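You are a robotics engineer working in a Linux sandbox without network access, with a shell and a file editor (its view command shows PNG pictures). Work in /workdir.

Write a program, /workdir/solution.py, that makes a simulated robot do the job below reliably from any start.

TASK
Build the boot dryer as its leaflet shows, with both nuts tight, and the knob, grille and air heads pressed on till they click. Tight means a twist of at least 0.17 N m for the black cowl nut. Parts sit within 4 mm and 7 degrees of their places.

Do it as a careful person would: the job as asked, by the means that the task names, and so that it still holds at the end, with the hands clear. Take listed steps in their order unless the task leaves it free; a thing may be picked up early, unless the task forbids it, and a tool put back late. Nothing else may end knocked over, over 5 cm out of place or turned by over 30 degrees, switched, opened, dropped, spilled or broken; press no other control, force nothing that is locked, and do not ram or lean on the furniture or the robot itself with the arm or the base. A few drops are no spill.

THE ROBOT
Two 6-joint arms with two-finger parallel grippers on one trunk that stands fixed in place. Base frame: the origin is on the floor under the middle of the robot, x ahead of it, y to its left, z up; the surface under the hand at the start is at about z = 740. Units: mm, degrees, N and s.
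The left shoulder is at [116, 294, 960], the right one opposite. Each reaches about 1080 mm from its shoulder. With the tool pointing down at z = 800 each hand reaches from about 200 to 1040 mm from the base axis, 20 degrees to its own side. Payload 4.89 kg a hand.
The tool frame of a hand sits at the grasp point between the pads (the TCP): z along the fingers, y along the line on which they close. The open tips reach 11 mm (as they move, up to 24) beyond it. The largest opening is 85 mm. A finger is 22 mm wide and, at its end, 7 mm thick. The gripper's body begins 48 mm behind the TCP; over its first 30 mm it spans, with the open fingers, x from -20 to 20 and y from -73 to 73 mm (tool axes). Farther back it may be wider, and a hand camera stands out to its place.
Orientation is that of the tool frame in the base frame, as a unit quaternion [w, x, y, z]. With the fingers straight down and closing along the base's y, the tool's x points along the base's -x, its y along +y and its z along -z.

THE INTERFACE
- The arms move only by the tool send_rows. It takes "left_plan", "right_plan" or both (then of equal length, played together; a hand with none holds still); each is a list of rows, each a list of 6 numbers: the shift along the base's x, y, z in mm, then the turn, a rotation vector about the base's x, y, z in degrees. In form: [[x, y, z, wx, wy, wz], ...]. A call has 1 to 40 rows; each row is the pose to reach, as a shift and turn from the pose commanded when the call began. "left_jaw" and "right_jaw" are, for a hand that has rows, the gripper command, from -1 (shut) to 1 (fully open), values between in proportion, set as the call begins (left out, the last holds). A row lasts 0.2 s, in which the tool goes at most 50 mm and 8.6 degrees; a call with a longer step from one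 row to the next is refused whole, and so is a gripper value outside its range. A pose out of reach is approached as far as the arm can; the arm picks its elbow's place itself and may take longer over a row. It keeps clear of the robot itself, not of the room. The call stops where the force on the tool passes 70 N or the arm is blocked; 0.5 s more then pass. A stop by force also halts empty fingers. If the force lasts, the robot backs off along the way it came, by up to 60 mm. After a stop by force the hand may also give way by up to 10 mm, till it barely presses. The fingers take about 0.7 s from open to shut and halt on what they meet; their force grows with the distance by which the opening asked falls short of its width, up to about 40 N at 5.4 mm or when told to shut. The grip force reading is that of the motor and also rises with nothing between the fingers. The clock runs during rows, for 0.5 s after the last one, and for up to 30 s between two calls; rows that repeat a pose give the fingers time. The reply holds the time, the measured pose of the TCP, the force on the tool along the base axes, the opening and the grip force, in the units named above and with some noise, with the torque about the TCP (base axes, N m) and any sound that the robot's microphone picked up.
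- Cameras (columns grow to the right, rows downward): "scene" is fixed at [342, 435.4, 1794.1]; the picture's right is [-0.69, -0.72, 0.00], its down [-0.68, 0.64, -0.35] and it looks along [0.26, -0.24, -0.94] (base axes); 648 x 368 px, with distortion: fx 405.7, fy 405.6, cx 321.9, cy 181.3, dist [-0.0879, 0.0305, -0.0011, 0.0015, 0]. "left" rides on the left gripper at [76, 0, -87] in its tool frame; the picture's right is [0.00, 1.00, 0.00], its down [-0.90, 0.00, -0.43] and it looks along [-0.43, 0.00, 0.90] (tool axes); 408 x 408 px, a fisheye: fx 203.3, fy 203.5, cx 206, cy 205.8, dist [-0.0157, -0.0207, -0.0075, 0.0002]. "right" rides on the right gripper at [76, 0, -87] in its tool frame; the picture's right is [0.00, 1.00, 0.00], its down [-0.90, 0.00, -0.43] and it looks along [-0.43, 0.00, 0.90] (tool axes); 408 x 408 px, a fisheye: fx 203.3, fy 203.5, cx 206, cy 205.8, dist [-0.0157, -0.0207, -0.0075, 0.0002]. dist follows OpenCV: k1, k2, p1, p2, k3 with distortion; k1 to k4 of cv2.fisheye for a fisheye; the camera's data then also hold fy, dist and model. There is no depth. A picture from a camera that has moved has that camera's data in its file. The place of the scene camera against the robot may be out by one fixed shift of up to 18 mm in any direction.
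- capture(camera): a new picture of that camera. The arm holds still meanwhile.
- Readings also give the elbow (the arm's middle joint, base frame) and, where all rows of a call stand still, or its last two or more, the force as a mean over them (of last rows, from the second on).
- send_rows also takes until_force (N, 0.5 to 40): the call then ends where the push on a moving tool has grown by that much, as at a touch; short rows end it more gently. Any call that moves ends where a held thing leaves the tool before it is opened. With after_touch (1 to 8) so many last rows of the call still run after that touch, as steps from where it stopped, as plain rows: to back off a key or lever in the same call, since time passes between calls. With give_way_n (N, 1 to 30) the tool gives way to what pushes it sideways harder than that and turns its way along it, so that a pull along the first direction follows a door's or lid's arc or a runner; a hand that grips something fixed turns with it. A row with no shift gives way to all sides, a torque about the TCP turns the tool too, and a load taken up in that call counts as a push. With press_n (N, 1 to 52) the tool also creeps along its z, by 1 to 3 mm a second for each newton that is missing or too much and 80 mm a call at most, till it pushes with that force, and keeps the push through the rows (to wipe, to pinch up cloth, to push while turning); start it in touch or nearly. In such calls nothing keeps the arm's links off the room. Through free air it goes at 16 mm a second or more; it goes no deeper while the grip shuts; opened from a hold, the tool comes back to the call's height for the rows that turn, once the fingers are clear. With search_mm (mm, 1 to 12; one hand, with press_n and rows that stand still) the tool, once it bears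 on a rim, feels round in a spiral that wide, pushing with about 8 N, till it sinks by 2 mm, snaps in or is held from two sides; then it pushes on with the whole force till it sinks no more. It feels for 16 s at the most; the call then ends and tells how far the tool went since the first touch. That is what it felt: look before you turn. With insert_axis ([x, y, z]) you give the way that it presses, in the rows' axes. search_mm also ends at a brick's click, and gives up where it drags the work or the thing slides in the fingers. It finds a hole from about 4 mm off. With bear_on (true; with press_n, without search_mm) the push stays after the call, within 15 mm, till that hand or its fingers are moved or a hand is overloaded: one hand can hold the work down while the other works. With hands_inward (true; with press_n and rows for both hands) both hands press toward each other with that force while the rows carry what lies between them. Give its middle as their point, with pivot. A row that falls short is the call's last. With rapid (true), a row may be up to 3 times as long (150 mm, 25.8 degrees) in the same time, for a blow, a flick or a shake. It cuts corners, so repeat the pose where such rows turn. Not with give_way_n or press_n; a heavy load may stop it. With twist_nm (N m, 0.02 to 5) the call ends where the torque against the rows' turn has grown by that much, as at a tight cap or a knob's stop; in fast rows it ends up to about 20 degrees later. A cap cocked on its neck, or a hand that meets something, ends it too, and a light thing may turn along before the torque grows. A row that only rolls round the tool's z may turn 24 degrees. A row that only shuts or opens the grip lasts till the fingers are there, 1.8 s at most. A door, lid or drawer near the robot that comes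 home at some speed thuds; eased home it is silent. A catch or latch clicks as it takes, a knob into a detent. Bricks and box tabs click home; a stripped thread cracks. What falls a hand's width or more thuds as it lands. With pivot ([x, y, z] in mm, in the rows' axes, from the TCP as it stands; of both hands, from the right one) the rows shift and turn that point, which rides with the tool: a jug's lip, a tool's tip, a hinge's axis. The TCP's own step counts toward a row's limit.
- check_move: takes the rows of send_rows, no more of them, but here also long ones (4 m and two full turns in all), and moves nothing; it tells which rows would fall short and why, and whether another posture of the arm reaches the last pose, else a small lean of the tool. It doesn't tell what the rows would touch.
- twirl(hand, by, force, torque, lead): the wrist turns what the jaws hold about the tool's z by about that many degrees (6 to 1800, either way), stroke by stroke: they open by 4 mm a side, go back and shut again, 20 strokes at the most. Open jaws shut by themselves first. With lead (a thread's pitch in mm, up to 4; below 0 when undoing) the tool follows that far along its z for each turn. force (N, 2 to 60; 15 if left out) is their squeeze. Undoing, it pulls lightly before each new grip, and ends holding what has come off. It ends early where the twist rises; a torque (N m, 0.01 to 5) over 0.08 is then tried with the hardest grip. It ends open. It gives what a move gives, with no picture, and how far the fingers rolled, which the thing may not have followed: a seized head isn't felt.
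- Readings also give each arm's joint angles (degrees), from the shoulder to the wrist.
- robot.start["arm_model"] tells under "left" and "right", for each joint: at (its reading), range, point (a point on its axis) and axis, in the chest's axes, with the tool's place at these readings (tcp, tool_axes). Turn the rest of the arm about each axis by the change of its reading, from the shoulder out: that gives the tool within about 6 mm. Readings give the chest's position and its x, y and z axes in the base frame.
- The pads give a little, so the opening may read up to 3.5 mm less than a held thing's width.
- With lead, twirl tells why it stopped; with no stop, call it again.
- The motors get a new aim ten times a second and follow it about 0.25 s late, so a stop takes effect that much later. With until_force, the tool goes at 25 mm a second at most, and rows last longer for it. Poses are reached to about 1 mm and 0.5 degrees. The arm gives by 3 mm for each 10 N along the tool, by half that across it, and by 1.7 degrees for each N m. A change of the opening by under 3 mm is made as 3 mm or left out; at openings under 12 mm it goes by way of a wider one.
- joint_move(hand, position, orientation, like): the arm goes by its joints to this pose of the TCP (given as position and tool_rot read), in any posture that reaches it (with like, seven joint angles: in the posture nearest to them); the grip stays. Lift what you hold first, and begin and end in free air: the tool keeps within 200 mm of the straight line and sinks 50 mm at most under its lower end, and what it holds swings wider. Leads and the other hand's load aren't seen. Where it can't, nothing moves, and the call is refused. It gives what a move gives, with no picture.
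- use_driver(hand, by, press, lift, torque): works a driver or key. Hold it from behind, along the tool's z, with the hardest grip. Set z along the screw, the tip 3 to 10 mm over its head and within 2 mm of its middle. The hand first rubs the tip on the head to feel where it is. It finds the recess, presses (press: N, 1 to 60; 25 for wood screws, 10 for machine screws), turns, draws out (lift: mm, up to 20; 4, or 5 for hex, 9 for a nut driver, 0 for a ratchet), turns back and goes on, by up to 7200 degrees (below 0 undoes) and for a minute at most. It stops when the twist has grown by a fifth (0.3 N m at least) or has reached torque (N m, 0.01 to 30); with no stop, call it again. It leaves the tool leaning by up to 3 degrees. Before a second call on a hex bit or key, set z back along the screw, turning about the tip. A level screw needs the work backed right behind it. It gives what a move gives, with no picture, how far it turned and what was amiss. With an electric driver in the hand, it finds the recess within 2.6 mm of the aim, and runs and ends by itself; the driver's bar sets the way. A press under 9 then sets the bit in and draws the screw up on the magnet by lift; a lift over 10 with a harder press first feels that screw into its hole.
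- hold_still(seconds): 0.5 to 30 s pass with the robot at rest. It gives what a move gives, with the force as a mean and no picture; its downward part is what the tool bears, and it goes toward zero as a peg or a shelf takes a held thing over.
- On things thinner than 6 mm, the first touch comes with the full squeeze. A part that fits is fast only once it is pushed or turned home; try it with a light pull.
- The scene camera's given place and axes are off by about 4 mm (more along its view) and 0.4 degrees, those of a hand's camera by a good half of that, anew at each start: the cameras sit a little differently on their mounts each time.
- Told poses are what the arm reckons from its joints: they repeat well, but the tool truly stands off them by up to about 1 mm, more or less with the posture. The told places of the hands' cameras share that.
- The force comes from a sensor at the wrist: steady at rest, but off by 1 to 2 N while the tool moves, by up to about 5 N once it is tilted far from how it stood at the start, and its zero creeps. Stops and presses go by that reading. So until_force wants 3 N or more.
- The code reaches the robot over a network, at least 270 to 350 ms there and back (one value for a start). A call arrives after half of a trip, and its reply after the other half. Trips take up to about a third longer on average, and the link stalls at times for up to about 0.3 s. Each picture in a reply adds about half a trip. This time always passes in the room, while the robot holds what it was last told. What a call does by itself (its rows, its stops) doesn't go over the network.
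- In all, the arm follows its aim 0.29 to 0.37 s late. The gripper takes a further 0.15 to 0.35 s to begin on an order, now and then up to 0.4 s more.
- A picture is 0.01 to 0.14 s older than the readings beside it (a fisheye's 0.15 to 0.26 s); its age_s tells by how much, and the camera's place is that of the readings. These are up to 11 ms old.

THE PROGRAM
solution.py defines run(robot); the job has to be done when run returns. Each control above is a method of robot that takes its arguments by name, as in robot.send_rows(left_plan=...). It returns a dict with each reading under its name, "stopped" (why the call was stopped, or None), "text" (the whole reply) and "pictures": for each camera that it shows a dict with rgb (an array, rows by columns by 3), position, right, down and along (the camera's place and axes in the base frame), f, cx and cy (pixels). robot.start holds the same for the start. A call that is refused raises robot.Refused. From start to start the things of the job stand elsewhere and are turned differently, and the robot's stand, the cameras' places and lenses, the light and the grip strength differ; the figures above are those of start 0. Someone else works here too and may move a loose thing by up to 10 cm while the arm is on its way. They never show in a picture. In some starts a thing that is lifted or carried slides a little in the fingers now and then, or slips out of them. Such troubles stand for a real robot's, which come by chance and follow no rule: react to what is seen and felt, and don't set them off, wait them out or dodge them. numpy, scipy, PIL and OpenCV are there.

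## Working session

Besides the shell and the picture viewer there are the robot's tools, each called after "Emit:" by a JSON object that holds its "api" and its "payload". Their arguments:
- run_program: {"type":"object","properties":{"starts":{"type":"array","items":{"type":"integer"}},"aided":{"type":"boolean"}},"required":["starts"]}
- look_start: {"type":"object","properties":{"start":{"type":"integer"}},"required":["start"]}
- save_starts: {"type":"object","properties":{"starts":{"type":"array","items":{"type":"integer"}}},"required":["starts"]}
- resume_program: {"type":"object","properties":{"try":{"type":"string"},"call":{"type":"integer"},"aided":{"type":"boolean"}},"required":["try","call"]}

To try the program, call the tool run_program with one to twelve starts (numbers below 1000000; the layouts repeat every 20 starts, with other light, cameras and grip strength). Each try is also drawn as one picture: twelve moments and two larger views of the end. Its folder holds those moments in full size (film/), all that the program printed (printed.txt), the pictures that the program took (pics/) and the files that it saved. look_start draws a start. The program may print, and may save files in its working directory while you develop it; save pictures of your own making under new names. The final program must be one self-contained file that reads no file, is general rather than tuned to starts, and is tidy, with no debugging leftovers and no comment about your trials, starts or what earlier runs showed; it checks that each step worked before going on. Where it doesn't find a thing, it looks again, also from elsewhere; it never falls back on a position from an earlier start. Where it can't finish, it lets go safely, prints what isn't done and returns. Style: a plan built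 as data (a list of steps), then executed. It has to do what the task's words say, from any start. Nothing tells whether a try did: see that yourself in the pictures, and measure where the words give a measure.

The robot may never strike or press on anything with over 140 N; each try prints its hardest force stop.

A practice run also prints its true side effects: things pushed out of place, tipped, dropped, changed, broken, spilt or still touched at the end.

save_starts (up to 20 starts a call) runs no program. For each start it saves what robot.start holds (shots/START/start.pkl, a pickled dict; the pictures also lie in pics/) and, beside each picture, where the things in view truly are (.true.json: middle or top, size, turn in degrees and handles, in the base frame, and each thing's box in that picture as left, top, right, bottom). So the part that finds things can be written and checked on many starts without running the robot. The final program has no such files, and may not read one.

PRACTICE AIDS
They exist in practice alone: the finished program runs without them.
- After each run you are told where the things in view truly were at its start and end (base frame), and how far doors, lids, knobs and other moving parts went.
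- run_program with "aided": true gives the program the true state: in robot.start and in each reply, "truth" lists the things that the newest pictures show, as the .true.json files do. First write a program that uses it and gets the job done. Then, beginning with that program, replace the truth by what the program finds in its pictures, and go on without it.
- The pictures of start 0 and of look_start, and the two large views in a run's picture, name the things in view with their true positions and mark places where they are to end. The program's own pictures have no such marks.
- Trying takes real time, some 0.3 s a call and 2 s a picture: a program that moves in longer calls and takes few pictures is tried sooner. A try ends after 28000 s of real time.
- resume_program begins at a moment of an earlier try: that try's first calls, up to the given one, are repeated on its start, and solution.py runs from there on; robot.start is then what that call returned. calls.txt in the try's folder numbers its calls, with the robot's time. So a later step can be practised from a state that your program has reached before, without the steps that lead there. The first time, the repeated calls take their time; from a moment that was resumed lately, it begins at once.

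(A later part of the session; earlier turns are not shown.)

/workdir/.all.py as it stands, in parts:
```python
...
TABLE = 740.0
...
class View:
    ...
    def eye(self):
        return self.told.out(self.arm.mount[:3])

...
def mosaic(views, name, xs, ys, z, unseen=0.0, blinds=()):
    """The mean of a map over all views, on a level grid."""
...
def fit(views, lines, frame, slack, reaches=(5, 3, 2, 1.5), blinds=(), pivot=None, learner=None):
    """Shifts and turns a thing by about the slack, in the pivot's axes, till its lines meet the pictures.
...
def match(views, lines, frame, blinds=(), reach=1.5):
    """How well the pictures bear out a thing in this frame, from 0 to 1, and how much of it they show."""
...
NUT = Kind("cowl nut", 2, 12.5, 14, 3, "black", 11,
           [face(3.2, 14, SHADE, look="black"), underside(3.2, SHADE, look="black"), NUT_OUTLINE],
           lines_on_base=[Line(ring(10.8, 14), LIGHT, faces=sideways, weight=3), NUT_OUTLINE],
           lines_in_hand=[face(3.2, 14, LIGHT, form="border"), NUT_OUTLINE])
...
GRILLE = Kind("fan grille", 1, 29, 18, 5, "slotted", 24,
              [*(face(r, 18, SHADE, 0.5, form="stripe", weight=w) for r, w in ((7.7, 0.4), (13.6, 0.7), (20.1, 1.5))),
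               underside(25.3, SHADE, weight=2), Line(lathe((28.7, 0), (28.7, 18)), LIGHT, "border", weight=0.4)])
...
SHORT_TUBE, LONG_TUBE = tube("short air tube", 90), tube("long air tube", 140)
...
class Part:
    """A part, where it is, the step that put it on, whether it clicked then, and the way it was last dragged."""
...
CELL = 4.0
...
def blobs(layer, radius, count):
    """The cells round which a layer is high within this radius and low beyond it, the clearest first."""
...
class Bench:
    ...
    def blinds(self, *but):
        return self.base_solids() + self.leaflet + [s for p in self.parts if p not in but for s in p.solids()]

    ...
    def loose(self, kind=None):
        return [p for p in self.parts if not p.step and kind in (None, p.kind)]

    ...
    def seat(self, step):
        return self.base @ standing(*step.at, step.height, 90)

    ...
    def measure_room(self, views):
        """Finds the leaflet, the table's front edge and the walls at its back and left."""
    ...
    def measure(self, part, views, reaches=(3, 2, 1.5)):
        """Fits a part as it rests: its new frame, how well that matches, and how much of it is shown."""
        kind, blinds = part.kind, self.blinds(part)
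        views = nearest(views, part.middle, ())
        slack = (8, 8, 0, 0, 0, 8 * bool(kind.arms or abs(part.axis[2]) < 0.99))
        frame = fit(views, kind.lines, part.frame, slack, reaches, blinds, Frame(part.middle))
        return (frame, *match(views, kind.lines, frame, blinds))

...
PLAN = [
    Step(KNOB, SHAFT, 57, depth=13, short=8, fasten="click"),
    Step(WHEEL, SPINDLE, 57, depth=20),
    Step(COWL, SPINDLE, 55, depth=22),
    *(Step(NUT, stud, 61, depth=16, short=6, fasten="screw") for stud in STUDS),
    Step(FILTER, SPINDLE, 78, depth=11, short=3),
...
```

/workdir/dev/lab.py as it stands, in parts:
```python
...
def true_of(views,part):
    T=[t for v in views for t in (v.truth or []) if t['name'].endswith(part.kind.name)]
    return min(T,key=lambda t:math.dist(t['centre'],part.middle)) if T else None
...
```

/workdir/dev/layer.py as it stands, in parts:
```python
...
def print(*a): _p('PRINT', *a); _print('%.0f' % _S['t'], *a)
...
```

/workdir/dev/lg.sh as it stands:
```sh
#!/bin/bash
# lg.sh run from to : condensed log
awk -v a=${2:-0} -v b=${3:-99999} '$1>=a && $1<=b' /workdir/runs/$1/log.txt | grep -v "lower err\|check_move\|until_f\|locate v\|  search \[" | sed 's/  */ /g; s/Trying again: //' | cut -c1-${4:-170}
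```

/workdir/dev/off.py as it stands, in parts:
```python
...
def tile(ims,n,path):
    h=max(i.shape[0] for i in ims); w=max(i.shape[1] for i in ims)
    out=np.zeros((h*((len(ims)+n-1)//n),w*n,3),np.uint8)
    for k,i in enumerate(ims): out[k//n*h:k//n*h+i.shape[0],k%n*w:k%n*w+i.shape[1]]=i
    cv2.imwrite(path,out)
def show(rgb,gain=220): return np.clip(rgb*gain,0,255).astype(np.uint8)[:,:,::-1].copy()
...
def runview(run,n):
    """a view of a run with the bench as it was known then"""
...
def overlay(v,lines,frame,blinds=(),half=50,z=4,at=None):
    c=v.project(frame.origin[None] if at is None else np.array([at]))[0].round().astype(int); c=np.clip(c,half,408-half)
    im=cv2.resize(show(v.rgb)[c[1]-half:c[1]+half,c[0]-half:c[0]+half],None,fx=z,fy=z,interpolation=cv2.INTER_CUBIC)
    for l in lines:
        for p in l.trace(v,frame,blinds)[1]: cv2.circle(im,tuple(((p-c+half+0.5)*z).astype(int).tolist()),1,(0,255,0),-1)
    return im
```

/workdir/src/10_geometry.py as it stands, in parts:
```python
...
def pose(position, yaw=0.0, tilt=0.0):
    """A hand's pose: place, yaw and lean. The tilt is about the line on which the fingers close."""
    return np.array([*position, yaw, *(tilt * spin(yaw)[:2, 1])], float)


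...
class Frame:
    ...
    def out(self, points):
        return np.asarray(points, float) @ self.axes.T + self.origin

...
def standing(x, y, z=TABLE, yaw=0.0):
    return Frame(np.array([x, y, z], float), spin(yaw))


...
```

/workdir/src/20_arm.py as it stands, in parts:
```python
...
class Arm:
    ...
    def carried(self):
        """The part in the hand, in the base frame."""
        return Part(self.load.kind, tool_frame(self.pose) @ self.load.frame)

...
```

Emit:
{"api": "run_program", "payload": {"starts": [140,141,144,146,147,148,150,153], "aided": true}}

```text
start 140: the program ran to its end; ended at 1759 s after 768 calls; force stops 0; side effects: none; picture: runs/023_start140/film.png
truly, at the start (base frame, mm): fan wheel middle [469.0, 29.0, 747.0], turned -73.0 degrees; fan cowl middle [539.0, 391.0, 757.0], turned 4.0 degrees; dust filter middle [817.0, 467.0, 748.0], turned 79.0 degrees; cedar cartridge middle [499.0, 510.0, 761.0], turned 33.0 degrees; long air tube middle [746.0, 476.0, 810.0], turned -175.0 degrees; cedar cartridge middle [851.0, -211.0, 761.0], turned -33.0 degrees; long air tube middle [506.0, -123.0, 810.0], turned -129.0 degrees; cedar cartridge middle [912.0, 379.0, 761.0], turned 115.0 degrees; short air tube middle [769.0, 351.0, 785.0], turned 112.0 degrees; cedar cartridge middle [730.0, -111.0, 761.0], turned -101.0 degrees; short air tube middle [654.0, -64.0, 785.0], turned 167.0 degrees; fan grille middle [430.0, -93.0, 749.0], turned -112.0 degrees; heat knob middle [504.0, 249.0, 749.0], turned 53.0 degrees; black cowl nut middle [486.0, 117.0, 747.0], turned 89.0 degrees; black cowl nut middle [734.0, -46.0, 747.0], turned 54.0 degrees; air head middle [515.0, 182.0, 762.0], turned -162.0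 degrees
truly, at the end (base frame, mm): fan cowl middle [633.0, 185.0, 812.0], turned -90.0 degrees; dust filter middle [633.0, 184.0, 826.0], turned 78.0 degrees; cedar cartridge middle [499.0, 510.0, 761.0], turned 33.0 degrees; long air tube middle [511.0, 377.0, 810.0], turned -175.0 degrees; cedar cartridge middle [851.0, -211.0, 761.0], turned -33.0 degrees; long air tube middle [506.0, -123.0, 810.0], turned -129.0 degrees; cedar cartridge middle [912.0, 379.0, 761.0], turned 115.0 degrees; short air tube middle [769.0, 351.0, 785.0], turned 112.0 degrees; cedar cartridge middle [730.0, -111.0, 761.0], turned -101.0 degrees; short air tube middle [654.0, -64.0, 785.0], turned 167.0 degrees; fan grille middle [430.0, -93.0, 749.0], turned -112.0 degrees; heat knob middle [633.0, 39.0, 806.0], turned 56.0 degrees; black cowl nut middle [633.0, 252.0, 808.0], turned 65.0 degrees; black cowl nut middle [633.0, 120.0, 808.0], turned 29.0 degrees; air head middle [515.0, 182.0, 762.0], turned -162.0 degrees; air head middle [553.0, -51.0, 762.0], turned 149.0 degrees
937 Trying again: no fan grille is in sight.
987 Trying again: the fan grille is out of reach.
1016 Trying again: the fan grille is out of reach.
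1107 Trying again: no fan grille is in sight.
1258 Trying again: no fan grille is in sight.
1283 Trying again: the fan grille is out of reach.
1312 Trying again: the fan grille is out of reach.
1486 Trying again: no fan grille is in sight.
1619 Trying again: no fan grille is in sight.
1749 Stopped: no fan grille is in sight.
1758 Not done: fan grille, cedar cartridge, cedar cartridge, cedar cartridge, cedar cartridge, short air tube, short air tube, long air tube, long air tube, air head, air head, air head, air head

start 141: the program ran to its end; ended at 1052 s after 405 calls; force stops 0; side effects: none; picture: runs/023_start141/film.png
truly, at the start (base frame, mm): fan wheel middle [455.0, 28.0, 747.0], turned -11.0 degrees; fan cowl middle [524.0, 84.0, 757.0], turned -91.0 degrees; dust filter middle [539.0, 295.0, 748.0], turned -68.0 degrees; cedar cartridge middle [880.0, 426.0, 761.0], turned -121.0 degrees; long air tube middle [723.0, 467.0, 810.0], turned 29.0 degrees; cedar cartridge middle [776.0, -120.0, 761.0], turned 78.0 degrees; long air tube middle [686.0, -81.0, 810.0], turned -170.0 degrees; cedar cartridge middle [566.0, 410.0, 761.0], turned 50.0 degrees; short air tube middle [724.0, 354.0, 785.0], turned -18.0 degrees; cedar cartridge middle [835.0, -90.0, 761.0], turned -147.0 degrees; short air tube middle [640.0, -154.0, 785.0], turned 55.0 degrees; fan grille middle [544.0, -91.0, 749.0], turned -149.0 degrees; heat knob middle [457.0, 107.0, 749.0], turned -170.0 degrees; black cowl nut middle [471.0, 475.0, 747.0], turned 140.0 degrees; black cowl nut middle [579.0, -195.0, 747.0], turned 128.0 degrees; air head middle [507.0, 412.0, 762.0], turned -55.0 degrees
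truly, at the end (base frame, mm): fan cowl middle [634.0, 185.0, 812.0], turned -90.0 degrees; dust filter middle [633.0, 185.0, 826.0], turned -70.0 degrees; long air tube middle [717.0, 261.0, 871.0], turned 29.0 degrees; long air tube middle [718.0, 187.0, 871.0], turned -170.0 degrees; short air tube middle [718.0, 39.0, 846.0], turned -19.0 degrees; short air tube middle [718.0, 113.0, 846.0], turned 54.0 degrees; fan grille middle [634.0, 185.0, 830.0], turned -149.0 degrees; heat knob middle [634.0, 38.0, 806.0], turned -175.0 degrees; black cowl nut middle [633.0, 251.0, 808.0], turned 114.0 degrees; black cowl nut middle [633.0, 119.0, 808.0], turned 104.0 degrees; air head middle [718.0, 39.0, 899.0], turned -56.0 degrees; air head middle [718.0, 187.0, 949.0], turned -120.0 degrees; air head middle [717.0, 261.0, 949.0], turned -121.0 degrees; air head middle [718.0, 113.0, 899.0], turned -90.0 degrees; boot dryer base middle [673.0, 150.0, 780.0], turned -90.0 degrees; brass thumb nut middle [469.0, -434.0, 747.0], turned 90.0 degrees
1051 The boot dryer is built.

start 144: the program ran to its end; ended at 1079 s after 408 calls; force stops 0; side effects: none; picture: runs/023_start144/film.png
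truly, at the start (base frame, mm): fan wheel middle [486.0, 11.0, 747.0], turned -169.0 degrees; fan cowl middle [392.0, 231.0, 757.0], turned 89.0 degrees; dust filter middle [639.0, 528.0, 748.0], turned -155.0 degrees; cedar cartridge middle [487.0, 232.0, 761.0], turned -132.0 degrees; long air tube middle [696.0, 393.0, 810.0], turned 151.0 degrees; cedar cartridge middle [739.0, -23.0, 761.0], turned 110.0 degrees; long air tube middle [500.0, -125.0, 810.0], turned -88.0 degrees; cedar cartridge middle [463.0, 303.0, 761.0], turned -35.0 degrees; short air tube middle [494.0, 531.0, 785.0], turned -164.0 degrees; cedar cartridge middle [552.0, -108.0, 761.0], turned 74.0 degrees; short air tube middle [444.0, -86.0, 785.0], turned 32.0 degrees; fan grille middle [671.0, -135.0, 749.0], turned -105.0 degrees; heat knob middle [414.0, 26.0, 749.0], turned 135.0 degrees; black cowl nut middle [608.0, 425.0, 747.0], turned -62.0 degrees; black cowl nut middle [694.0, -56.0, 747.0], turned -73.0 degrees; air head middle [555.0, 374.0, 762.0], turned 91.0 degrees
truly, at the end (base frame, mm): fan cowl middle [583.0, 185.0, 812.0], turned 90.0 degrees; dust filter middle [583.0, 185.0, 826.0], turned -124.0 degrees; long air tube middle [667.0, 261.0, 871.0], turned 151.0 degrees; long air tube middle [667.0, 187.0, 871.0], turned -87.0 degrees; short air tube middle [668.0, 113.0, 846.0], turned -164.0 degrees; short air tube middle [668.0, 39.0, 846.0], turned 32.0 degrees; fan grille middle [583.0, 185.0, 830.0], turned -105.0 degrees; heat knob middle [583.0, 38.0, 806.0], turned 135.0 degrees; black cowl nut middle [583.0, 251.0, 808.0], turned -80.0 degrees; black cowl nut middle [583.0, 119.0, 808.0], turned -94.0 degrees; air head middle [668.0, 113.0, 899.0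], turned 91.0 degrees; air head middle [668.0, 39.0, 899.0], turned 13.0 degrees; air head middle [667.0, 261.0, 949.0], turned -9.0 degrees; air head middle [667.0, 187.0, 949.0], turned -137.0 degrees; brass thumb nut middle [419.0, -434.0, 747.0], turned 90.0 degrees; heel riser middle [501.0, -434.0, 746.0], turned -90.0 degrees
1079 The boot dryer is built.

start 146: the program ran to its end; ended at 1101 s after 427 calls; force stops 0; side effects: none; picture: runs/023_start146/film.png
truly, at the start (base frame, mm): fan wheel middle [476.0, 212.0, 747.0], turned -149.0 degrees; fan cowl middle [478.0, 344.0, 757.0], turned 94.0 degrees; dust filter middle [474.0, 110.0, 748.0], turned -99.0 degrees; cedar cartridge middle [706.0, 531.0, 761.0], turned 1.0 degrees; long air tube middle [617.0, 390.0, 810.0], turned 62.0 degrees; cedar cartridge middle [543.0, -163.0, 761.0], turned -123.0 degrees; long air tube middle [596.0, -118.0, 810.0], turned 112.0 degrees; cedar cartridge middle [764.0, 390.0, 761.0], turned 156.0 degrees; short air tube middle [720.0, 392.0, 785.0], turned 93.0 degrees; cedar cartridge middle [799.0, 117.0, 761.0], turned 169.0 degrees; short air tube middle [891.0, -34.0, 785.0], turned 137.0 degrees; fan grille middle [537.0, -19.0, 749.0], turned -50.0 degrees; heat knob middle [560.0, 421.0, 749.0], turned -88.0 degrees; black cowl nut middle [802.0, 508.0, 747.0], turned 89.0 degrees; black cowl nut middle [460.0, -39.0, 747.0], turned -27.0 degrees; air head middle [682.0, 454.0, 762.0], turned 51.0 degrees
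truly, at the end (base frame, mm): fan cowl middle [634.0, 235.0, 812.0], turned 90.0 degrees; long air tube middle [717.0, 312.0, 871.0], turned 62.0 degrees; long air tube middle [718.0, 237.0, 871.0], turned 113.0 degrees; short air tube middle [718.0, 90.0, 846.0], turned 92.0 degrees; short air tube middle [718.0, 163.0, 846.0], turned 137.0 degrees; fan grille middle [634.0, 235.0, 830.0], turned -52.0 degrees; heat knob middle [633.0, 88.0, 806.0], turned -88.0 degrees; black cowl nut middle [633.0, 301.0, 808.0], turned 62.0 degrees; black cowl nut middle [633.0, 169.0, 808.0], turned -52.0 degrees; air head middle [718.0, 163.0, 899.0], turned 51.0 degrees; air head middle [718.0, 90.0, 899.0], turned 49.0 degrees; air head middle [717.0, 312.0, 949.0], turned 108.0 degrees; air head middle [718.0, 237.0, 949.0], turned -171.0 degrees; brass thumb nut middle [469.0, -384.0, 747.0], turned 90.0 degrees; heel riser middle [551.0, -756.0, 746.0], turned -90.0 degrees; heel riser middle [551.0, -384.0, 746.0], turned -90.0 degrees
361 Trying again: the fingers did not get hold of the cowl nut.
1101 The boot dryer is built.

start 147: the program ran to its end; ended at 1666 s after 825 calls; force stops 0; side effects: none; picture: runs/023_start147/film.png
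truly, at the start (base frame, mm): fan wheel middle [573.0, -56.0, 747.0], turned -159.0 degrees; fan cowl middle [381.0, 187.0, 757.0], turned -97.0 degrees; dust filter middle [300.0, 139.0, 748.0], turned -110.0 degrees; cedar cartridge middle [418.0, 423.0, 761.0], turned 134.0 degrees; long air tube middle [647.0, 503.0, 810.0], turned -172.0 degrees; cedar cartridge middle [480.0, -211.0, 761.0], turned -132.0 degrees; long air tube middle [312.0, -208.0, 810.0], turned 103.0 degrees; cedar cartridge middle [568.0, 518.0, 761.0], turned 42.0 degrees; short air tube middle [546.0, 347.0, 785.0], turned -112.0 degrees; cedar cartridge middle [303.0, -110.0, 761.0], turned 156.0 degrees; short air tube middle [396.0, -67.0, 785.0], turned 113.0 degrees; fan grille middle [310.0, -13.0, 749.0], turned 43.0 degrees; heat knob middle [404.0, 334.0, 749.0], turned 41.0 degrees; black cowl nut middle [460.0, 339.0, 747.0], turned -104.0 degrees; black cowl nut middle [407.0, -143.0, 747.0], turned 96.0 degrees; air head middle [571.0, 464.0, 762.0], turned -90.0 degrees
truly, at the end (base frame, mm): fan cowl middle [485.0, 185.0, 812.0], turned -90.0 degrees; dust filter middle [300.0, 139.0, 748.0], turned -110.0 degrees; cedar cartridge middle [418.0, 423.0, 761.0], turned 134.0 degrees; long air tube middle [647.0, 503.0, 810.0], turned -172.0 degrees; cedar cartridge middle [480.0, -211.0, 761.0], turned -132.0 degrees; long air tube middle [312.0, -208.0, 810.0], turned 103.0 degrees; cedar cartridge middle [568.0, 518.0, 761.0], turned 42.0 degrees; short air tube middle [546.0, 347.0, 785.0], turned -112.0 degrees; cedar cartridge middle [303.0, -110.0, 761.0], turned 156.0 degrees; short air tube middle [396.0, -67.0, 785.0], turned 113.0 degrees; fan grille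 middle [310.0, -13.0, 749.0], turned 43.0 degrees; heat knob middle [484.0, 38.0, 806.0], turned 43.0 degrees; black cowl nut middle [484.0, 119.0, 814.0], turned -138.0 degrees; black cowl nut middle [355.0, 252.0, 747.0], turned 60.0 degrees; air head middle [571.0, 464.0, 762.0], turned -90.0 degrees; air head middle [512.0, -130.0, 762.0], turned 111.0 degrees
194 Trying again: the cowl nut is not seen on its place.
427 Trying again: the cowl nut did not go on.
703 Trying again: the cowl nut did not go on.
727 Trying again: the cowl nut did not go on.
1002 Trying again: the cowl nut did not go on.
1032 Trying again: the cowl nut did not go on.
1307 Trying again: the cowl nut did not go on.
1338 Trying again: the cowl nut did not go on.
1612 Trying again: the cowl nut did not go on.
1644 Stopped: the cowl nut did not go on.
1666 Not done: cowl nut, cowl nut, dust filter, fan grille, cedar cartridge, cedar cartridge, cedar cartridge, cedar cartridge, short air tube, short air tube, long air tube, long air tube, air head, air head, air head, air head

start 148: the program ran to its end; ended at 1654 s after 754 calls; force stops 0; side effects: none; picture: runs/023_start148/film.png
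truly, at the start (base frame, mm): fan wheel middle [396.0, -170.0, 747.0], turned 79.0 degrees; fan cowl middle [467.0, 163.0, 757.0], turned -96.0 degrees; dust filter middle [494.0, 9.0, 748.0], turned -19.0 degrees; cedar cartridge middle [420.0, 470.0, 761.0], turned 174.0 degrees; long air tube middle [757.0, 463.0, 810.0], turned 3.0 degrees; cedar cartridge middle [741.0, 75.0, 761.0], turned -1.0 degrees; long air tube middle [509.0, -74.0, 810.0], turned 34.0 degrees; cedar cartridge middle [455.0, 308.0, 761.0], turned 100.0 degrees; short air tube middle [708.0, 349.0, 785.0], turned -120.0 degrees; cedar cartridge middle [562.0, -183.0, 761.0], turned -97.0 degrees; short air tube middle [728.0, -126.0, 785.0], turned 52.0 degrees; fan grille middle [416.0, 17.0, 749.0], turned 168.0 degrees; heat knob middle [525.0, 328.0, 749.0], turned 107.0 degrees; black cowl nut middle [652.0, 461.0, 747.0], turned -97.0 degrees; black cowl nut middle [503.0, -137.0, 747.0], turned -143.0 degrees; air head middle [481.0, 529.0, 762.0], turned -99.0 degrees
truly, at the end (base frame, mm): fan cowl middle [583.0, 186.0, 812.0], turned -90.0 degrees; dust filter middle [582.0, 186.0, 826.0], turned -19.0 degrees; long air tube middle [668.0, 261.0, 871.0], turned 2.0 degrees; long air tube middle [667.0, 187.0, 871.0], turned 33.0 degrees; short air tube middle [667.0, 39.0, 846.0], turned -120.0 degrees; short air tube middle [667.0, 113.0, 846.0], turned 52.0 degrees; fan grille middle [583.0, 186.0, 830.0], turned 169.0 degrees; heat knob middle [583.0, 38.0, 806.0], turned 105.0 degrees; black cowl nut middle [583.0, 251.0, 808.0], turned -121.0 degrees; black cowl nut middle [583.0, 119.0, 808.0], turned -167.0 degrees; air head middle [668.0, 261.0, 949.0], turned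 -99.0 degrees; air head middle [667.0, 113.0, 899.0], turned -154.0 degrees; air head middle [667.0, 39.0, 899.0], turned -6.0 degrees; air head middle [667.0, 187.0, 949.0], turned -3.0 degrees; brass thumb nut middle [419.0, -434.0, 747.0], turned 90.0 degrees; heel riser middle [501.0, -434.0, 746.0], turned -90.0 degrees
872 Trying again: the long air tube did not go on.
903 Trying again: the long air tube did not go on.
1006 Trying again: no long air tube is in sight.
1120 Trying again: no long air tube is in sight.
1209 Trying again: no long air tube is in sight.
1323 Trying again: no long air tube is in sight.
1410 Trying again: no long air tube is in sight.
1654 The boot dryer is built.

start 150: the program ran to its end; ended at 1209 s after 508 calls; force stops 0; side effects: none; picture: runs/023_start150/film.png
truly, at the start (base frame, mm): fan wheel middle [613.0, -166.0, 747.0], turned -3.0 degrees; fan cowl middle [269.0, 274.0, 757.0], turned 107.0 degrees; dust filter middle [360.0, 96.0, 748.0], turned 2.0 degrees; cedar cartridge middle [410.0, 237.0, 761.0], turned -26.0 degrees; long air tube middle [506.0, 389.0, 810.0], turned -86.0 degrees; cedar cartridge middle [313.0, 53.0, 761.0], turned -78.0 degrees; long air tube middle [335.0, -140.0, 810.0], turned 136.0 degrees; cedar cartridge middle [395.0, 145.0, 761.0], turned -2.0 degrees; short air tube middle [639.0, 504.0, 785.0], turned -65.0 degrees; cedar cartridge middle [303.0, -14.0, 761.0], turned -151.0 degrees; short air tube middle [514.0, -89.0, 785.0], turned 6.0 degrees; fan grille middle [369.0, -29.0, 749.0], turned -89.0 degrees; heat knob middle [494.0, 513.0, 749.0], turned -47.0 degrees; black cowl nut middle [303.0, 504.0, 747.0], turned 167.0 degrees; black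 cowl nut middle [352.0, 206.0, 747.0], turned 145.0 degrees; air head middle [378.0, 393.0, 762.0], turned 163.0 degrees
truly, at the end (base frame, mm): fan cowl middle [483.0, 185.0, 812.0], turned 90.0 degrees; dust filter middle [483.0, 185.0, 826.0], turned 13.0 degrees; long air tube middle [567.0, 261.0, 871.0], turned -87.0 degrees; long air tube middle [567.0, 187.0, 871.0], turned 136.0 degrees; short air tube middle [568.0, 40.0, 846.0], turned -64.0 degrees; short air tube middle [567.0, 113.0, 846.0], turned 0.0 degrees; fan grille middle [483.0, 185.0, 830.0], turned -88.0 degrees; heat knob middle [483.0, 38.0, 806.0], turned -60.0 degrees; black cowl nut middle [482.0, 251.0, 808.0], turned 145.0 degrees; black cowl nut middle [483.0, 119.0, 808.0], turned 119.0 degrees; air head middle [568.0, 40.0, 899.0], turned 163.0 degrees; air head middle [567.0, 113.0, 899.0], turned 88.0 degrees; air head middle [567.0, 261.0, 949.0], turned -90.0 degrees; air head middle [567.0, 187.0, 949.0], turned 137.0 degrees; heel riser middle [401.0, -434.0, 746.0], turned -90.0 degrees; brass thumb nut middle [319.0, -434.0, 747.0], turned 90.0 degrees
94 Trying again: the fingers did not get hold of the heat knob.
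846 Trying again: the short air tube slipped out of the fingers.
1209 The boot dryer is built.

start 153: the program ran to its end; ended at 1052 s after 405 calls; force stops 0; side effects: none; picture: runs/023_start153/film.png
truly, at the start (base frame, mm): fan wheel middle [512.0, -58.0, 747.0], turned -140.0 degrees; fan cowl middle [368.0, 135.0, 757.0], turned -89.0 degrees; dust filter middle [369.0, 286.0, 748.0], turned 20.0 degrees; cedar cartridge middle [324.0, 382.0, 761.0], turned 34.0 degrees; long air tube middle [439.0, 437.0, 810.0], turned 57.0 degrees; cedar cartridge middle [293.0, 81.0, 761.0], turned -35.0 degrees; long air tube middle [605.0, -114.0, 810.0], turned 55.0 degrees; cedar cartridge middle [292.0, 488.0, 761.0], turned 112.0 degrees; short air tube middle [696.0, 452.0, 785.0], turned -173.0 degrees; cedar cartridge middle [296.0, 36.0, 761.0], turned 164.0 degrees; short air tube middle [446.0, -19.0, 785.0], turned -90.0 degrees; fan grille middle [421.0, -149.0, 749.0], turned 12.0 degrees; heat knob middle [420.0, 546.0, 749.0], turned 52.0 degrees; black cowl nut middle [540.0, 597.0, 747.0], turned -159.0 degrees; black cowl nut middle [502.0, 21.0, 747.0], turned -143.0 degrees; air head middle [314.0, 538.0, 762.0], turned -3.0 degrees
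truly, at the end (base frame, mm): fan cowl middle [484.0, 235.0, 812.0], turned -90.0 degrees; dust filter middle [483.0, 235.0, 826.0], turned 19.0 degrees; long air tube middle [567.0, 237.0, 871.0], turned 57.0 degrees; long air tube middle [567.0, 311.0, 871.0], turned 55.0 degrees; short air tube middle [568.0, 89.0, 846.0], turned -173.0 degrees; short air tube middle [567.0, 163.0, 846.0], turned -91.0 degrees; fan grille middle [484.0, 235.0, 830.0], turned 12.0 degrees; heat knob middle [483.0, 88.0, 806.0], turned 60.0 degrees; black cowl nut middle [483.0, 301.0, 808.0], turned 179.0 degrees; black cowl nut middle [483.0, 169.0, 808.0], turned -167.0 degrees; air head middle [568.0, 89.0, 899.0], turned -4.0 degrees; air head middle [567.0, 237.0, 949.0], turned 23.0 degrees; air head middle [567.0, 163.0, 899.0], turned -156.0 degrees; air head middle [567.0, 311.0, 949.0], turned 11.0 degrees; heel riser middle [401.0, -756.0, 746.0], turned -90.0 degrees; heel riser middle [401.0, -384.0, 746.0], turned -90.0 degrees
1052 The boot dryer is built.
```

```bash
cd /workdir; dev/lg.sh 023_start140 0 1020 170 | grep -v "twirl\|twist_" | grep -n "grille\|survey\|GONE\|JUMP\|suspect\|FOUND\|put down\|laid" | head -40
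```

```text
1: 48 #32 suspect v9 fan grille [714.5 -12.3 824. ] axis [ 78. -62. -0.] m 0.78 true [-284.5 -80.7 -75. ] t0
2: 90 #51 suspect v13 fan grille [ 734.8 -339.1 749. ] axis [ 0. -0. -100.] m 0.79 true [-304.8 246.1 -0. ] t0
3: 111 #60 suspect v13 fan grille [ 638.5 -245.1 749. ] axis [ -0. -0. -100.] m 0.71 true [-208.5 152.1 -0. ] t0
4: 152 #80 suspect v19 fan grille [ 638.3 -251.3 769. ] axis [ 43. -90. -0.] m 0.65 true [-208.3 158.3 -20. ] t0
5: 181 #94 suspect v19 fan grille [ 636.6 -248.4 769. ] axis [ 40. -92. -0.] m 0.65 true [-206.6 155.4 -20. ] t0
6: 226 #114 suspect v26 fan grille [749. 584.9 749. ] axis [ 0. -0. -100.] m 0.68 true [-319. -677.9 -0. ] t0
7: 238 #118 FOUND v27 fan grille [753.3 583.7 745.8] axis [-15. -52. -84.] tilt 147 m 0.67 true [-323.3 -676.7 3.2] t0
9: 238 #118 survey [673.9 149.4 740.1] 0.1 mount [ 3.3 1.1 -1.2 0.2 0.1 -0. ] missing []
32: 760 #238 GONE v49 fan grille [754.7 588.4 753.4] true [-323.3 -676.7 3.2] t0
33: 767 #243 suspect v50 fan grille [749.4 575.1 769. ] axis [27. 96. -0.] m 0.46 true [-319.4 -668.1 -20. ] t0
34: 806 #265 suspect v55 fan grille [624.6 30.1 824. ] axis [ -4. 100. -0.] m 0.54 true [-194.6 -123.1 -75. ] t0
35: 863 #297 suspect v62 fan grille [742.8 573.7 749. ] axis [ -0. -0. -100.] m 0.67 true [-312.8 -666.7 -0. ] t0
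36: 872 #301 suspect v62 fan grille [659.6 216.4 824. ] axis [-100. 2. -0.] m 0.45 true [-229.6 -309.4 -75. ] t0
37: 900 #315 searched ['fan grille']
43: 937 #334 STEP 6 fan grille
44: 937 #334 PRINT no fan grille is in sight.
45: 980 #363 suspect v76 fan grille [741. 574.5 769. ] axis [51. 86. -0.] m 0.59 true [-311. -667.5 -20. ] t0
46: 987 #367 FOUND v77 fan grille [731. 573.6 761.2] axis [ 22. -67. -71.] tilt 135 m 0.77 true [-301. -666.6 -12.2] t0
48: 987 #367 STEP 6 fan grille
49: 987 #367 PRINT the fan grille is out of reach.
50: 1007 #377 suspect v79 fan grille [742.2 573.7 749. ] axis [ -0. -0. -100.] m 0.49 true [-312.2 -666.7 -0. ] t0
51: 1016 #381 FOUND v80 fan grille [732.3 582.2 748.7] axis [ 17. -63. -76.] tilt 139 m 0.72 true [-302.3 -675.2 0.3] t0
53: 1016 #381 STEP 6 fan grille
54: 1016 #381 PRINT the fan grille is out of reach.
```

```bash
cd /workdir && awk '$1>=150 && $1<=430' runs/023_start147/log.txt | grep -v "lower err\|search \[" | sed 's/  */ /g' | cut -c1-190 | head -50
```

```text
 150 #81 until_f=12 z 840.7 F [0.6, 4.3, 0.2] Mz -0.02 gap 55.7 | stopped in row 8 (left hand): touch | None 
 155 #82 press_n=8 search_=4 insert_=[0, 0, -1] z 826.7 F [0.5, 0.4, 1.5] Mz 0.01 gap 55.7 | stopped in row 2 (left hand): it sank and bears again, or is held from two sides | None {'the lef
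 158 #85 locate v20 [0.1 0.2 0. ] tilt 0.0 m 0.93/0.67
 158 #85 inspect v20 fan cowl score 0.82 h 1.9 true [ 0.6 -0.6 -0.3] t0
 158 #85 STEP 3 cowl nut
 171 #92 until_f=5 z 766.1 F [0.1, 0.3, 0.2] Mz 0.0 gap 36.9 | None | None 
 172 #93 pick True cowl nut [460.4 340.8 747. ] tilt 0 hand [460.5 340.7 766.1 74.6 0. 0. ] gap 24.9 true [-0.4 -1.8 0. ] t0
 176 #96 load v23 slid [-0.4 0. -0.3] turn [0. 0.3 0. ] m 0.84 true [-0.3 -1.3 -0.9] t1
 176 #96 locate v23 [-0. -0. 0.] tilt 0.0 m 0.95/0.48
 183 #99 until_f=6 z 833.1 F [0.2, 0.0, 1.6] Mz 0.04 gap 24.9 | stopped in row 9 (left hand): touch | None 
 187 #102 locate v24 [0.1 0.5 0. ] tilt 0.0 m 0.95/0.48
 187 #102 inspect v24 cowl nut score 0.33 h 3.2 true [-0.3 -2. 5.7] t0
 194 #107 locate v25 [-0.6 -0.4 0. ] tilt 0.0 m 0.97/0.75
 194 #107 inspect v25 cowl nut score 0.40 h 5.2 true [ 0.3 -1.6 5.7] t0
 194 #107 PRINT Trying again: the cowl nut is not seen on its place.
 209 #114 suspect v26 cowl nut [484.6 54.9 807.5] axis [100. 1. -0.] m 0.52 true [-0.6 64.1 6.5] t0
 245 #133 JUMP v30 cedar cartridge [ 296.2 -109.5 740. ] [ 303. -111. 740.] true [0. 1. 0.] t0
 258 #142 suspect v32 cowl nut [486.1 55.6 807.5] axis [ 44. -90. -0.] m 0.59 true [-2.1 63.4 6.5] t0
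 298 #161 suspect v36 cowl nut [484. 57. 807.5] axis [ 47. -88. -0.] m 0.60 true [-0. 62. 6.5] t0
 354 #192 suspect v43 cowl nut [503.7 217.6 807.5] axis [-87. 50. -0.] m 0.62 true [-19.7 -98.6 6.5] t0
 380 #206 searched ['cowl nut']
 380 #206 STEP 3 cowl nut
 396 #213 until_f=5 z 765.8 F [-0.1, 0.5, 0.6] Mz 0.02 gap 36.9 | None | None 
 398 #214 pick True cowl nut [ 407. -142.2 747. ] tilt 0 hand [ 406.9 -142.3 766. 105.4 -0. 0.2] gap 24.3 true [ 0. -0.8 0. ] t0
 402 #217 load v49 slid [-0.6 -0.1 -0.8] turn [-0. 0.4 0. ] m 0.86 true [ 0.7 -1.9 -1. ] t0
 402 #217 locate v49 [0.3 0.2 0. ] tilt 0.0 m 0.96/0.58
 407 #220 until_f=6 z 846.6 F [0.6, 0.1, 0.5] Mz 0.01 gap 24.3 | stopped in row 3 (left hand): touch | None 
 409 #221 until_f=12 z 846.2 F [0.2, -0.2, 0.3] Mz 0.01 gap 24.3 | stopped in row 6 (left hand): touch | None 
 427 #222 press_n=8 search_=4 insert_=[0, 0, -1] z 846.0 F [-3.2, -0.1, 9.4] Mz 0.01 gap 24.3 | None | None {'the left tool went since the first touch': [0.7, 0.5, -0.4]}
 427 #222 PRINT Trying again: the cowl nut did not go on.
 429 #223 put down cowl nut
```

```bash
cd /workdir && awk '$1>=835 && $1<=1010' runs/023_start148/log.txt | grep -v "search \[" | sed 's/  */ /g' | cut -c1-190 | head -60
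```

```text
 841 #300 until_f=5 z 876.5 F [0.4, -0.2, -0.2] Mz 0.04 gap 41.2 | None | None 
 841 #300 lower err [ 0.2 -2.2] -> [ 0.1 0.4 -0.6]
 843 #301 pick True long air tube [757. 465.6 810. ] tilt 0 hand [756.1 462.2 876.7 75.1 14.6 -4. ] gap 29.1 true [ 0. -2.6 0. ] t0
 847 #304 load v67 slid [ 0.4 0.2 -3.4] turn [ 0.1 -3.6 -0. ] m 0.74 true [-1. -4.6 -3.4] t0
 847 #304 locate v67 [0.1 0.1 0. ] tilt 0.0 m 0.92/0.36
 853 #307 until_f=6 z 974.5 F [0.4, 0.0, 1.6] Mz 0.04 gap 29.1 | stopped in row 4 (left hand): touch | None 
 853 #307 lower err [-0.3 -0.5] -> [ 0.3 0.5 43.6]
 855 #308 until_f=12 z 974.4 F [0.1, 0.5, 2.2] Mz 0.02 gap 29.1 | stopped in row 6 (left hand): touch | None 
 855 #308 lower err [0.3 0.5] -> [ 0.9 0.2 44.5]
 872 #309 press_n=8 search_=4 insert_=[0, 0, -1] z 974.0 F [1.8, 0.3, 8.2] Mz 0.03 gap 29.1 | None | None {'the left tool went since the first touch': [-0.4, -0.4, -0.2]}
 872 #309 PRINT Trying again: the long air tube did not go on.
 874 #310 STEP 14 long air tube
 878 #314 load v68 slid [ 0.6 -0. -0.8] turn [ 0. -0.6 0. ] m 0.73 true [-0.4 -3.5 -3.9] t3
 878 #314 locate v68 [ 0.1 -0.1 0. ] tilt 0.0 m 0.94/0.39
 883 #317 until_f=6 z 974.3 F [0.4, 1.4, 1.4] Mz 0.01 gap 29.1 | stopped in row 4 (left hand): touch | None 
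 883 #317 lower err [-0.1 0.1] -> [ 0.1 0.6 44.1]
 885 #318 until_f=12 z 974.3 F [0.4, 0.3, 2.1] Mz 0.04 gap 29.1 | stopped in row 6 (left hand): touch | None 
 885 #318 lower err [0.1 0.6] -> [ 0.7 0.1 45.1]
 903 #319 press_n=8 search_=4 insert_=[0, 0, -1] z 974.0 F [0.5, -0.2, 8.2] Mz 0.01 gap 29.1 | None | None {'the left tool went since the first touch': [-0.2, 0.1, -0.1]}
 903 #319 PRINT Trying again: the long air tube did not go on.
 904 #320 put down long air tube
 909 #324 load v69 slid [ 0.5 -0. 0.6] turn [-0. 0.7 0. ] m 0.76 true [-0.8 -2. -3.4] t3
 914 #326 until_f=4 z 877.3 F [0.1, 0.7, 0.1] Mz 0.02 gap 29.1 | stopped in row 7 (left hand): touch | None 
 914 #326 lower err [-0.2 0.1] -> [ 0.1 -0.7 8.6]
 917 #328 laid [459.8 378. 810. ] slope 0 hand [459.4 376.7 947.4 74.8 11.4 -3. ]
 930 #337 suspect v71 long air tube [633.2 265.5 810. ] axis [-38. 92. -0.] m 0.46 true [ 33.8 -78.5 61. ] t0
 1006 #380 searched ['long air tube']
 1006 #380 STEP 14 long air tube
 1006 #380 PRINT Trying again: no long air tube is in sight.
```

```bash
cd /workdir && cat > dev/t66.py <<'E'
exec(open('/workdir/dev/lab.py').read())
run='023_start140'
late=runview(run,40); vs=[runview(run,n) for n in range(9)]
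for v in vs: v.arm.mount=late.arm.mount
b=late.bench; b.parts=[p for p in b.parts if not p.step and p.kind is not GRILLE]; b.measure_room(vs); print(b.front,b.xs[0],b.ys[0])
part=Part(GRILLE,standing(430,-93)); ims=[]
for v in vs:
    m=match([v],GRILLE.lines,fit([v],GRILLE.lines,part.frame,(2,2,0,0,0,0)),b.blinds()); print(v.n,np.round(m,2),v.eye.round(), round(math.dist(v.eye,part.middle)))
    if m[1]>0.1: ims.append(overlay(v,[],part.frame,(),30,5,part.middle))
layer=mosaic(vs,'slotted',b.xs,b.ys,TABLE+18,blinds=b.blinds())
print([(int(b.xs[i]),int(b.ys[j])) for i,j in blobs(layer,24/CELL,15)])
ims.append(cv2.cvtColor(cv2.resize((layer*255).astype(np.uint8),None,fx=1.6,fy=1.6),cv2.COLOR_GRAY2BGR))
tile(ims,4,'/workdir/pics/a.png')
E
OMP_NUM_THREADS=1 python dev/t66.py
```

```text
401.8691692670561 381.8691692670561 -389.9215637776751
0 [0. 0.] [ 523.  369. 1099.] 587
1 [0. 0.] [ 647.  368. 1068.] 601
2 [0. 0.] [ 648.  149. 1069.] 456
3 [0. 0.] [ 647.  -30. 1068.] 391
4 [0.79 0.64] [ 524.  -52. 1099.] 365
5 [0.59 0.46] [ 523.  149. 1099.] 435
6 [0.23 0.01] [ 672.  161. 1040.] 456
7 [0. 0.] [ 603.  149. 1029.] 409
8 [0. 0.] [ 665.  130. 1038.] 434
[(473, 34), (441, -73), (825, -389), (557, -249), (521, -253), (1069, 578), (1093, -377), (1045, 578), (821, 574), (633, -261), (961, 586), (741, 578), (501, 582), (865, 578), (601, 586)]
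```

View /workdir/pics/a.png

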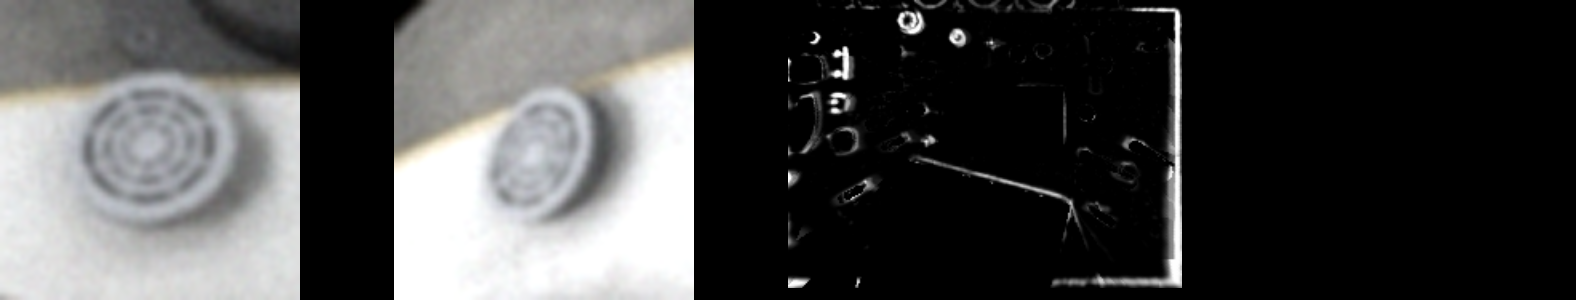

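```bash
cd /workdir && cat >> dev/t66.py <<'E'
i,j=np.abs(b.xs-430).argmin(),np.abs(b.ys+93).argmin()
print(b.xs[i-9:i+10].round()); print((layer[i-9:i+10,j-9:j+10]*9.9).astype(int))
for v in vs:
    l=mosaic([v],'slotted',b.xs,b.ys,TABLE+18,-1,blinds=b.blinds()); print(v.n,(l[i,j-9:j+10]*9.9).astype(int))
print([t for t in late.truth+vs[4].truth if 'grille' in t['name']], late.arm.mount)
E
OMP_NUM_THREADS=1 python dev/t66.py | tail -32
```

```text
8 [0. 0.] [ 665.  130. 1038.] 434
[(473, 34), (441, -73), (825, -389), (557, -249), (521, -253), (1069, 578), (1093, -377), (1045, 578), (821, 574), (633, -261), (961, 586), (741, 578), (501, 582), (865, 578), (601, 586)]
[394. 398. 402. 406. 410. 414. 418. 422. 426. 430. 434. 438. 442. 446. 450. 454. 458. 462. 466.]
[[0 0 0 0 1 0 1 4 5 3 1 0 0 0 0 0 0 1 3]
 [0 0 0 1 1 1 0 1 3 2 0 0 0 0 0 0 0 0 1]
 [0 0 0 0 0 0 0 0 0 0 0 0 0 0 1 0 0 0 0]
 [0 0 0 0 0 0 0 0 1 1 0 0 0 0 1 1 1 0 0]
 [0 0 0 0 0 0 2 2 5 7 5 3 2 0 1 4 5 2 0]
 [0 0 0 0 0 7 9 6 5 8 6 8 9 7 2 5 8 6 1]
 [0 0 0 0 3 9 9 9 3 4 3 6 9 9 6 5 9 9 3]
 [0 0 0 0 5 9 9 7 2 1 1 3 7 9 8 3 9 9 5]
 [0 0 0 2 8 9 7 4 0 0 0 2 4 8 9 3 7 9 7]
 [0 0 0 5 9 9 8 1 0 0 0 2 4 9 9 5 4 9 8]
 [0 0 0 4 9 9 8 2 0 0 0 3 4 8 9 6 3 9 9]
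 [0 0 0 0 8 9 7 3 0 1 2 6 8 8 8 2 4 9 8]
 [0 0 0 0 3 9 9 5 2 4 4 6 9 9 6 3 9 9 7]
 [0 0 0 0 0 8 9 8 7 7 6 6 9 9 5 8 9 9 6]
 [0 0 0 0 0 2 6 8 9 9 8 6 6 6 8 9 9 9 4]
 [0 0 0 0 0 2 3 2 4 7 8 7 9 9 9 9 9 7 4]
 [0 0 0 0 0 0 4 5 5 6 9 9 9 9 9 9 7 4 2]
 [0 0 0 0 0 0 0 3 5 5 8 9 9 9 8 4 3 1 0]
 [0 0 0 0 0 0 0 0 0 1 2 3 3 3 2 1 0 0 0]]
0 [-9 -9 -9 -9 -9 -9 -9 -9 -9 -9 -9 -9 -9 -9 -9 -9 -9 -9 -9]
1 [-9 -9 -9 -9 -9 -9 -9 -9 -9 -9 -9 -9 -9 -9 -9 -9 -9 -9 -9]
2 [-9 -9 -9 -9 -9 -9 -9 -9 -9 -9 -9 -9 -9 -9 -9 -9 -9 -9 -9]
3 [-9 -9 -9 -9 -9 -9 -9 -9 -9 -9 -9 -9 -9 -9 -9 -9 -9 -9 -9]
4 [0 0 0 4 9 9 8 1 0 0 0 3 4 9 9 6 1 9 7]
5 [0 0 1 6 9 9 7 2 0 0 0 0 3 9 9 7 6 9 9]
6 [-9 -9 -9 -9 -9 -9 -9 -9 -9 -9 -9 -9 -9 -9 -9  0  4  9  9]
7 [-9 -9 -9 -9 -9 -9 -9 -9 -9 -9 -9 -9 -9 -9 -9 -9 -9 -9 -9]
8 [-9 -9 -9 -9 -9 -9 -9 -9 -9 -9 -9 -9 -9 -9 -9 -9 -9 -9 -9]
[{'name': 'fan grille', 'centre': [430.0, -93.0, 749.0], 'size': [58.0, 58.0, 18.0], 'yaw': -112.0, 'tilt': 0, 'foot_top_z': [740.0, 758.0]}, {'name': 'fan grille', 'centre': [430.0, -93.0, 749.0], 'size': [58.0, 58.0, 18.0], 'yaw': -112.0, 'tilt': 0, 'foot_top_z': [740.0, 758.0]}] [ 3.28  1.1  -1.18  0.16  0.11 -0.02]
```

```bash
cd /workdir && cat > dev/t67.py <<'E'
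exec(open('/workdir/dev/lab.py').read())
ims=[]
run='023_start147'
for n in (24,25):
    v=runview(run,n); b=v.bench; seat=b.seat(PLAN[3]); f=seat@standing(0,0,6)
    ims+= [overlay(v,[],f,(),40,5,f.origin),overlay(v,NUT.lines_on_base,f,(),40,5,f.origin)]
    print([np.round(match([v],[l],f),2) for l in NUT.lines_on_base],v.arm.mount)
run='023_start148'
for n in (67,68):
    v=runview(run,n); part=v.arm.carried(); print(v.arm.mount,v.arm.pose,part.middle,part.frame.tilt,true_of([v],part))
    ims+= [overlay(v,[],part.frame,(),80,2.5,v.tool.out([0,0,30])),overlay(v,LONG_TUBE.lines,part.frame,(),80,2.5,v.tool.out([0,0,30]))]
tile(ims,4,'/workdir/pics/a.png')
E
OMP_NUM_THREADS=1 python dev/t67.py
```

```text
[array([0.05, 0.35]), array([0.58, 1.  ])] [ 1.84  1.8  -2.07  0.13  0.08  0.08]
[array([0.26, 0.35]), array([0.37, 1.  ])] [ 1.84  1.8  -2.07  0.13  0.08  0.08]
[ 0.64  1.33  0.77  0.05 -0.05  0.03] [ 667.    259.3  1023.8    74.92   14.52   -3.64] [667.58 262.6  957.09] 0.29007650246601335 {'name': 'long air tube', 'centre': [667.0, 260.0, 957.0], 'size': [30.0, 30.0, 140.0], 'yaw': 3.0, 'tilt': 0, 'foot_top_z': [887.0, 1027.0]}
[ 0.64  1.33  0.77  0.05 -0.05  0.03] [ 667.9   261.1  1020.9    75.21   11.29   -3.18] [668.46 262.82 957.27] 0.35909282483178656 {'name': 'long air tube', 'centre': [668.0, 259.0, 954.0], 'size': [30.0, 30.0, 140.0], 'yaw': 3.0, 'tilt': 3, 'foot_top_z': [883.0, 1025.0]}
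```

View /workdir/pics/a.png

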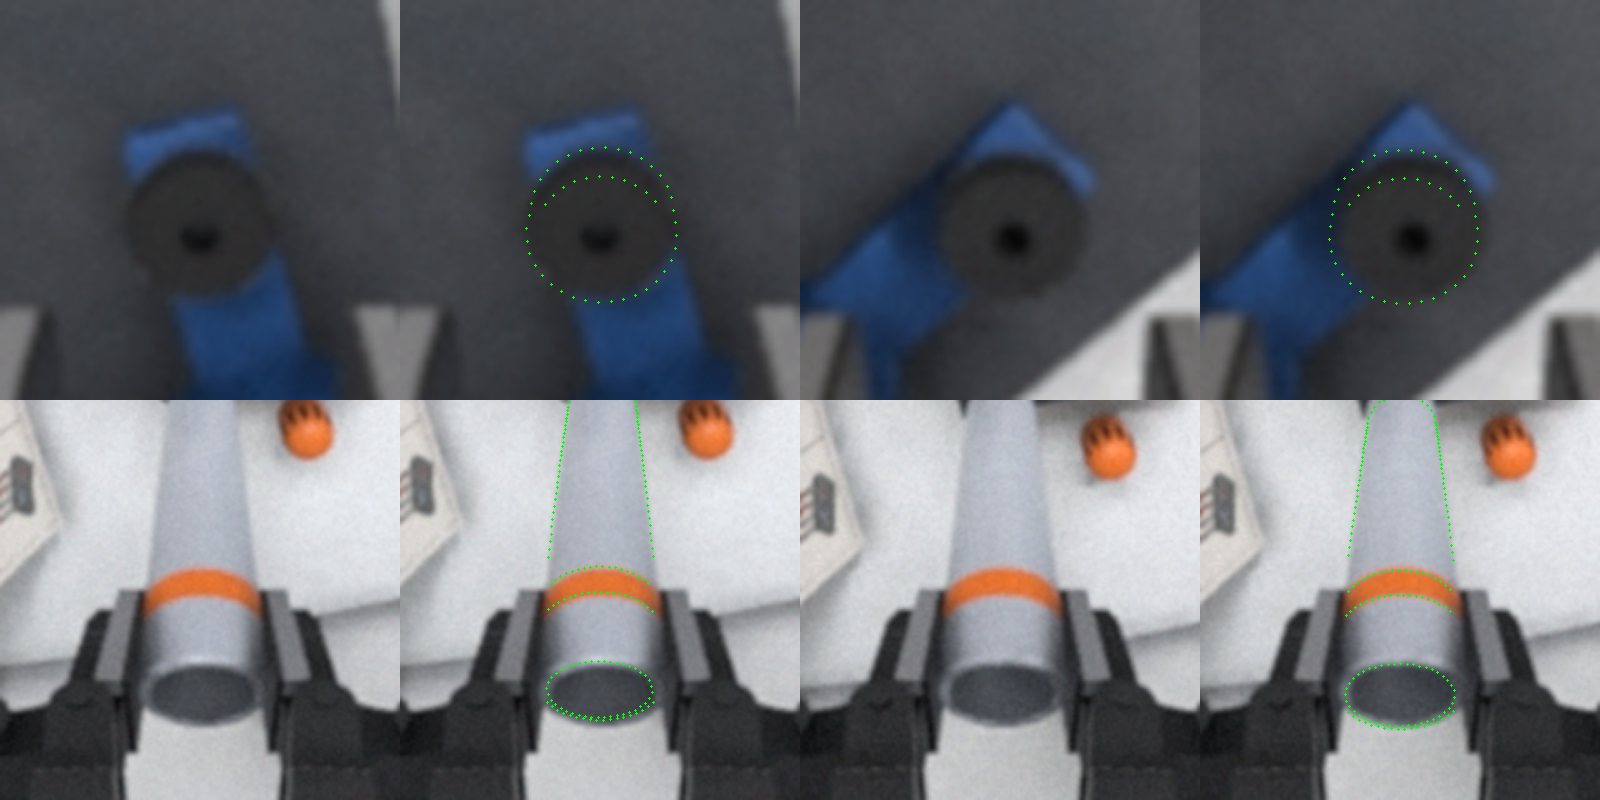

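```bash
cd /workdir && cat > dev/t67.py <<'E'
exec(open('/workdir/dev/lab.py').read())
ims=[]
run='023_start148'
for n in (67,68):
    v=runview(run,n); part=v.arm.carried()
    at=part.frame.origin
    ims+= [overlay(v,[],part.frame,(),40,5,at),overlay(v,LONG_TUBE.lines,part.frame,(),40,5,at)]
v=runview(run,66); part=min(v.bench.loose(LONG_TUBE),key=lambda p:math.dist(p.middle,v.arm.pose[:3])); print(part.middle,v.arm.pose)
f,s,sh=v.bench.measure(part,[v]); print(f.origin,s)
ims+=[overlay(v,[],f,(),80,2.5,part.middle),overlay(v,LONG_TUBE.lines,f,(),80,2.5,part.middle),overlay(v,LONG_TUBE.lines,standing(757,463),(),80,2.5,part.middle)]
ims+=[show(runview(run,67).rgb)[:400,:400]]
tile(ims,4,'/workdir/pics/a.png')
E
OMP_NUM_THREADS=1 python dev/t67.py; cat dev/t48.py
```

```text
[756.92 464.33 810.  ] [756.1  459.6  937.7   75.08  14.55  -4.04]
[756.96 465.58 740.  ] 0.893366509244222
exec(open('/workdir/dev/lab.py').read())
class B: pass
R={}
for run in sys.argv[1:]:
    ds=[pickle.load(open(f,'rb')) for f in sorted(glob.glob(f'/workdir/runs/{run}/v*.pkl'))]
    for n in range(10,len(ds)):
        if ds[n]['load'] and not ds[n-1]['load']:
            v=runview(run,n); s=B(); s.arm=v.arm; p0=v.arm.carried(); Builder.measure_load(s,v); p=v.arm.carried(); t=true_of([v],p)
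            if t and math.dist(t['centre'],p.middle)<30:
                e=np.array(t['centre'])-p.middle; e0=np.array(t['centre'])-p0.middle; R.setdefault(p.kind.name,[]).append(e[2])
                if abs(e[2])>2.8 or np.hypot(*e[:2])>2.8 or abs(e0[2])>3 or abs(t['tilt']-p.frame.tilt)>3: print(run[-3:],n,p.kind.name,'err',e,'before',e0,'tilt',t['tilt'],'%.1f'%p.frame.tilt,'m %.2f'%match([v],p.kind.lines_in_hand or p.kind.lines,p.frame)[0])
print({k:(len(x),round(np.mean(x),1),round(np.std(x),1)) for k,x in R.items()})
```

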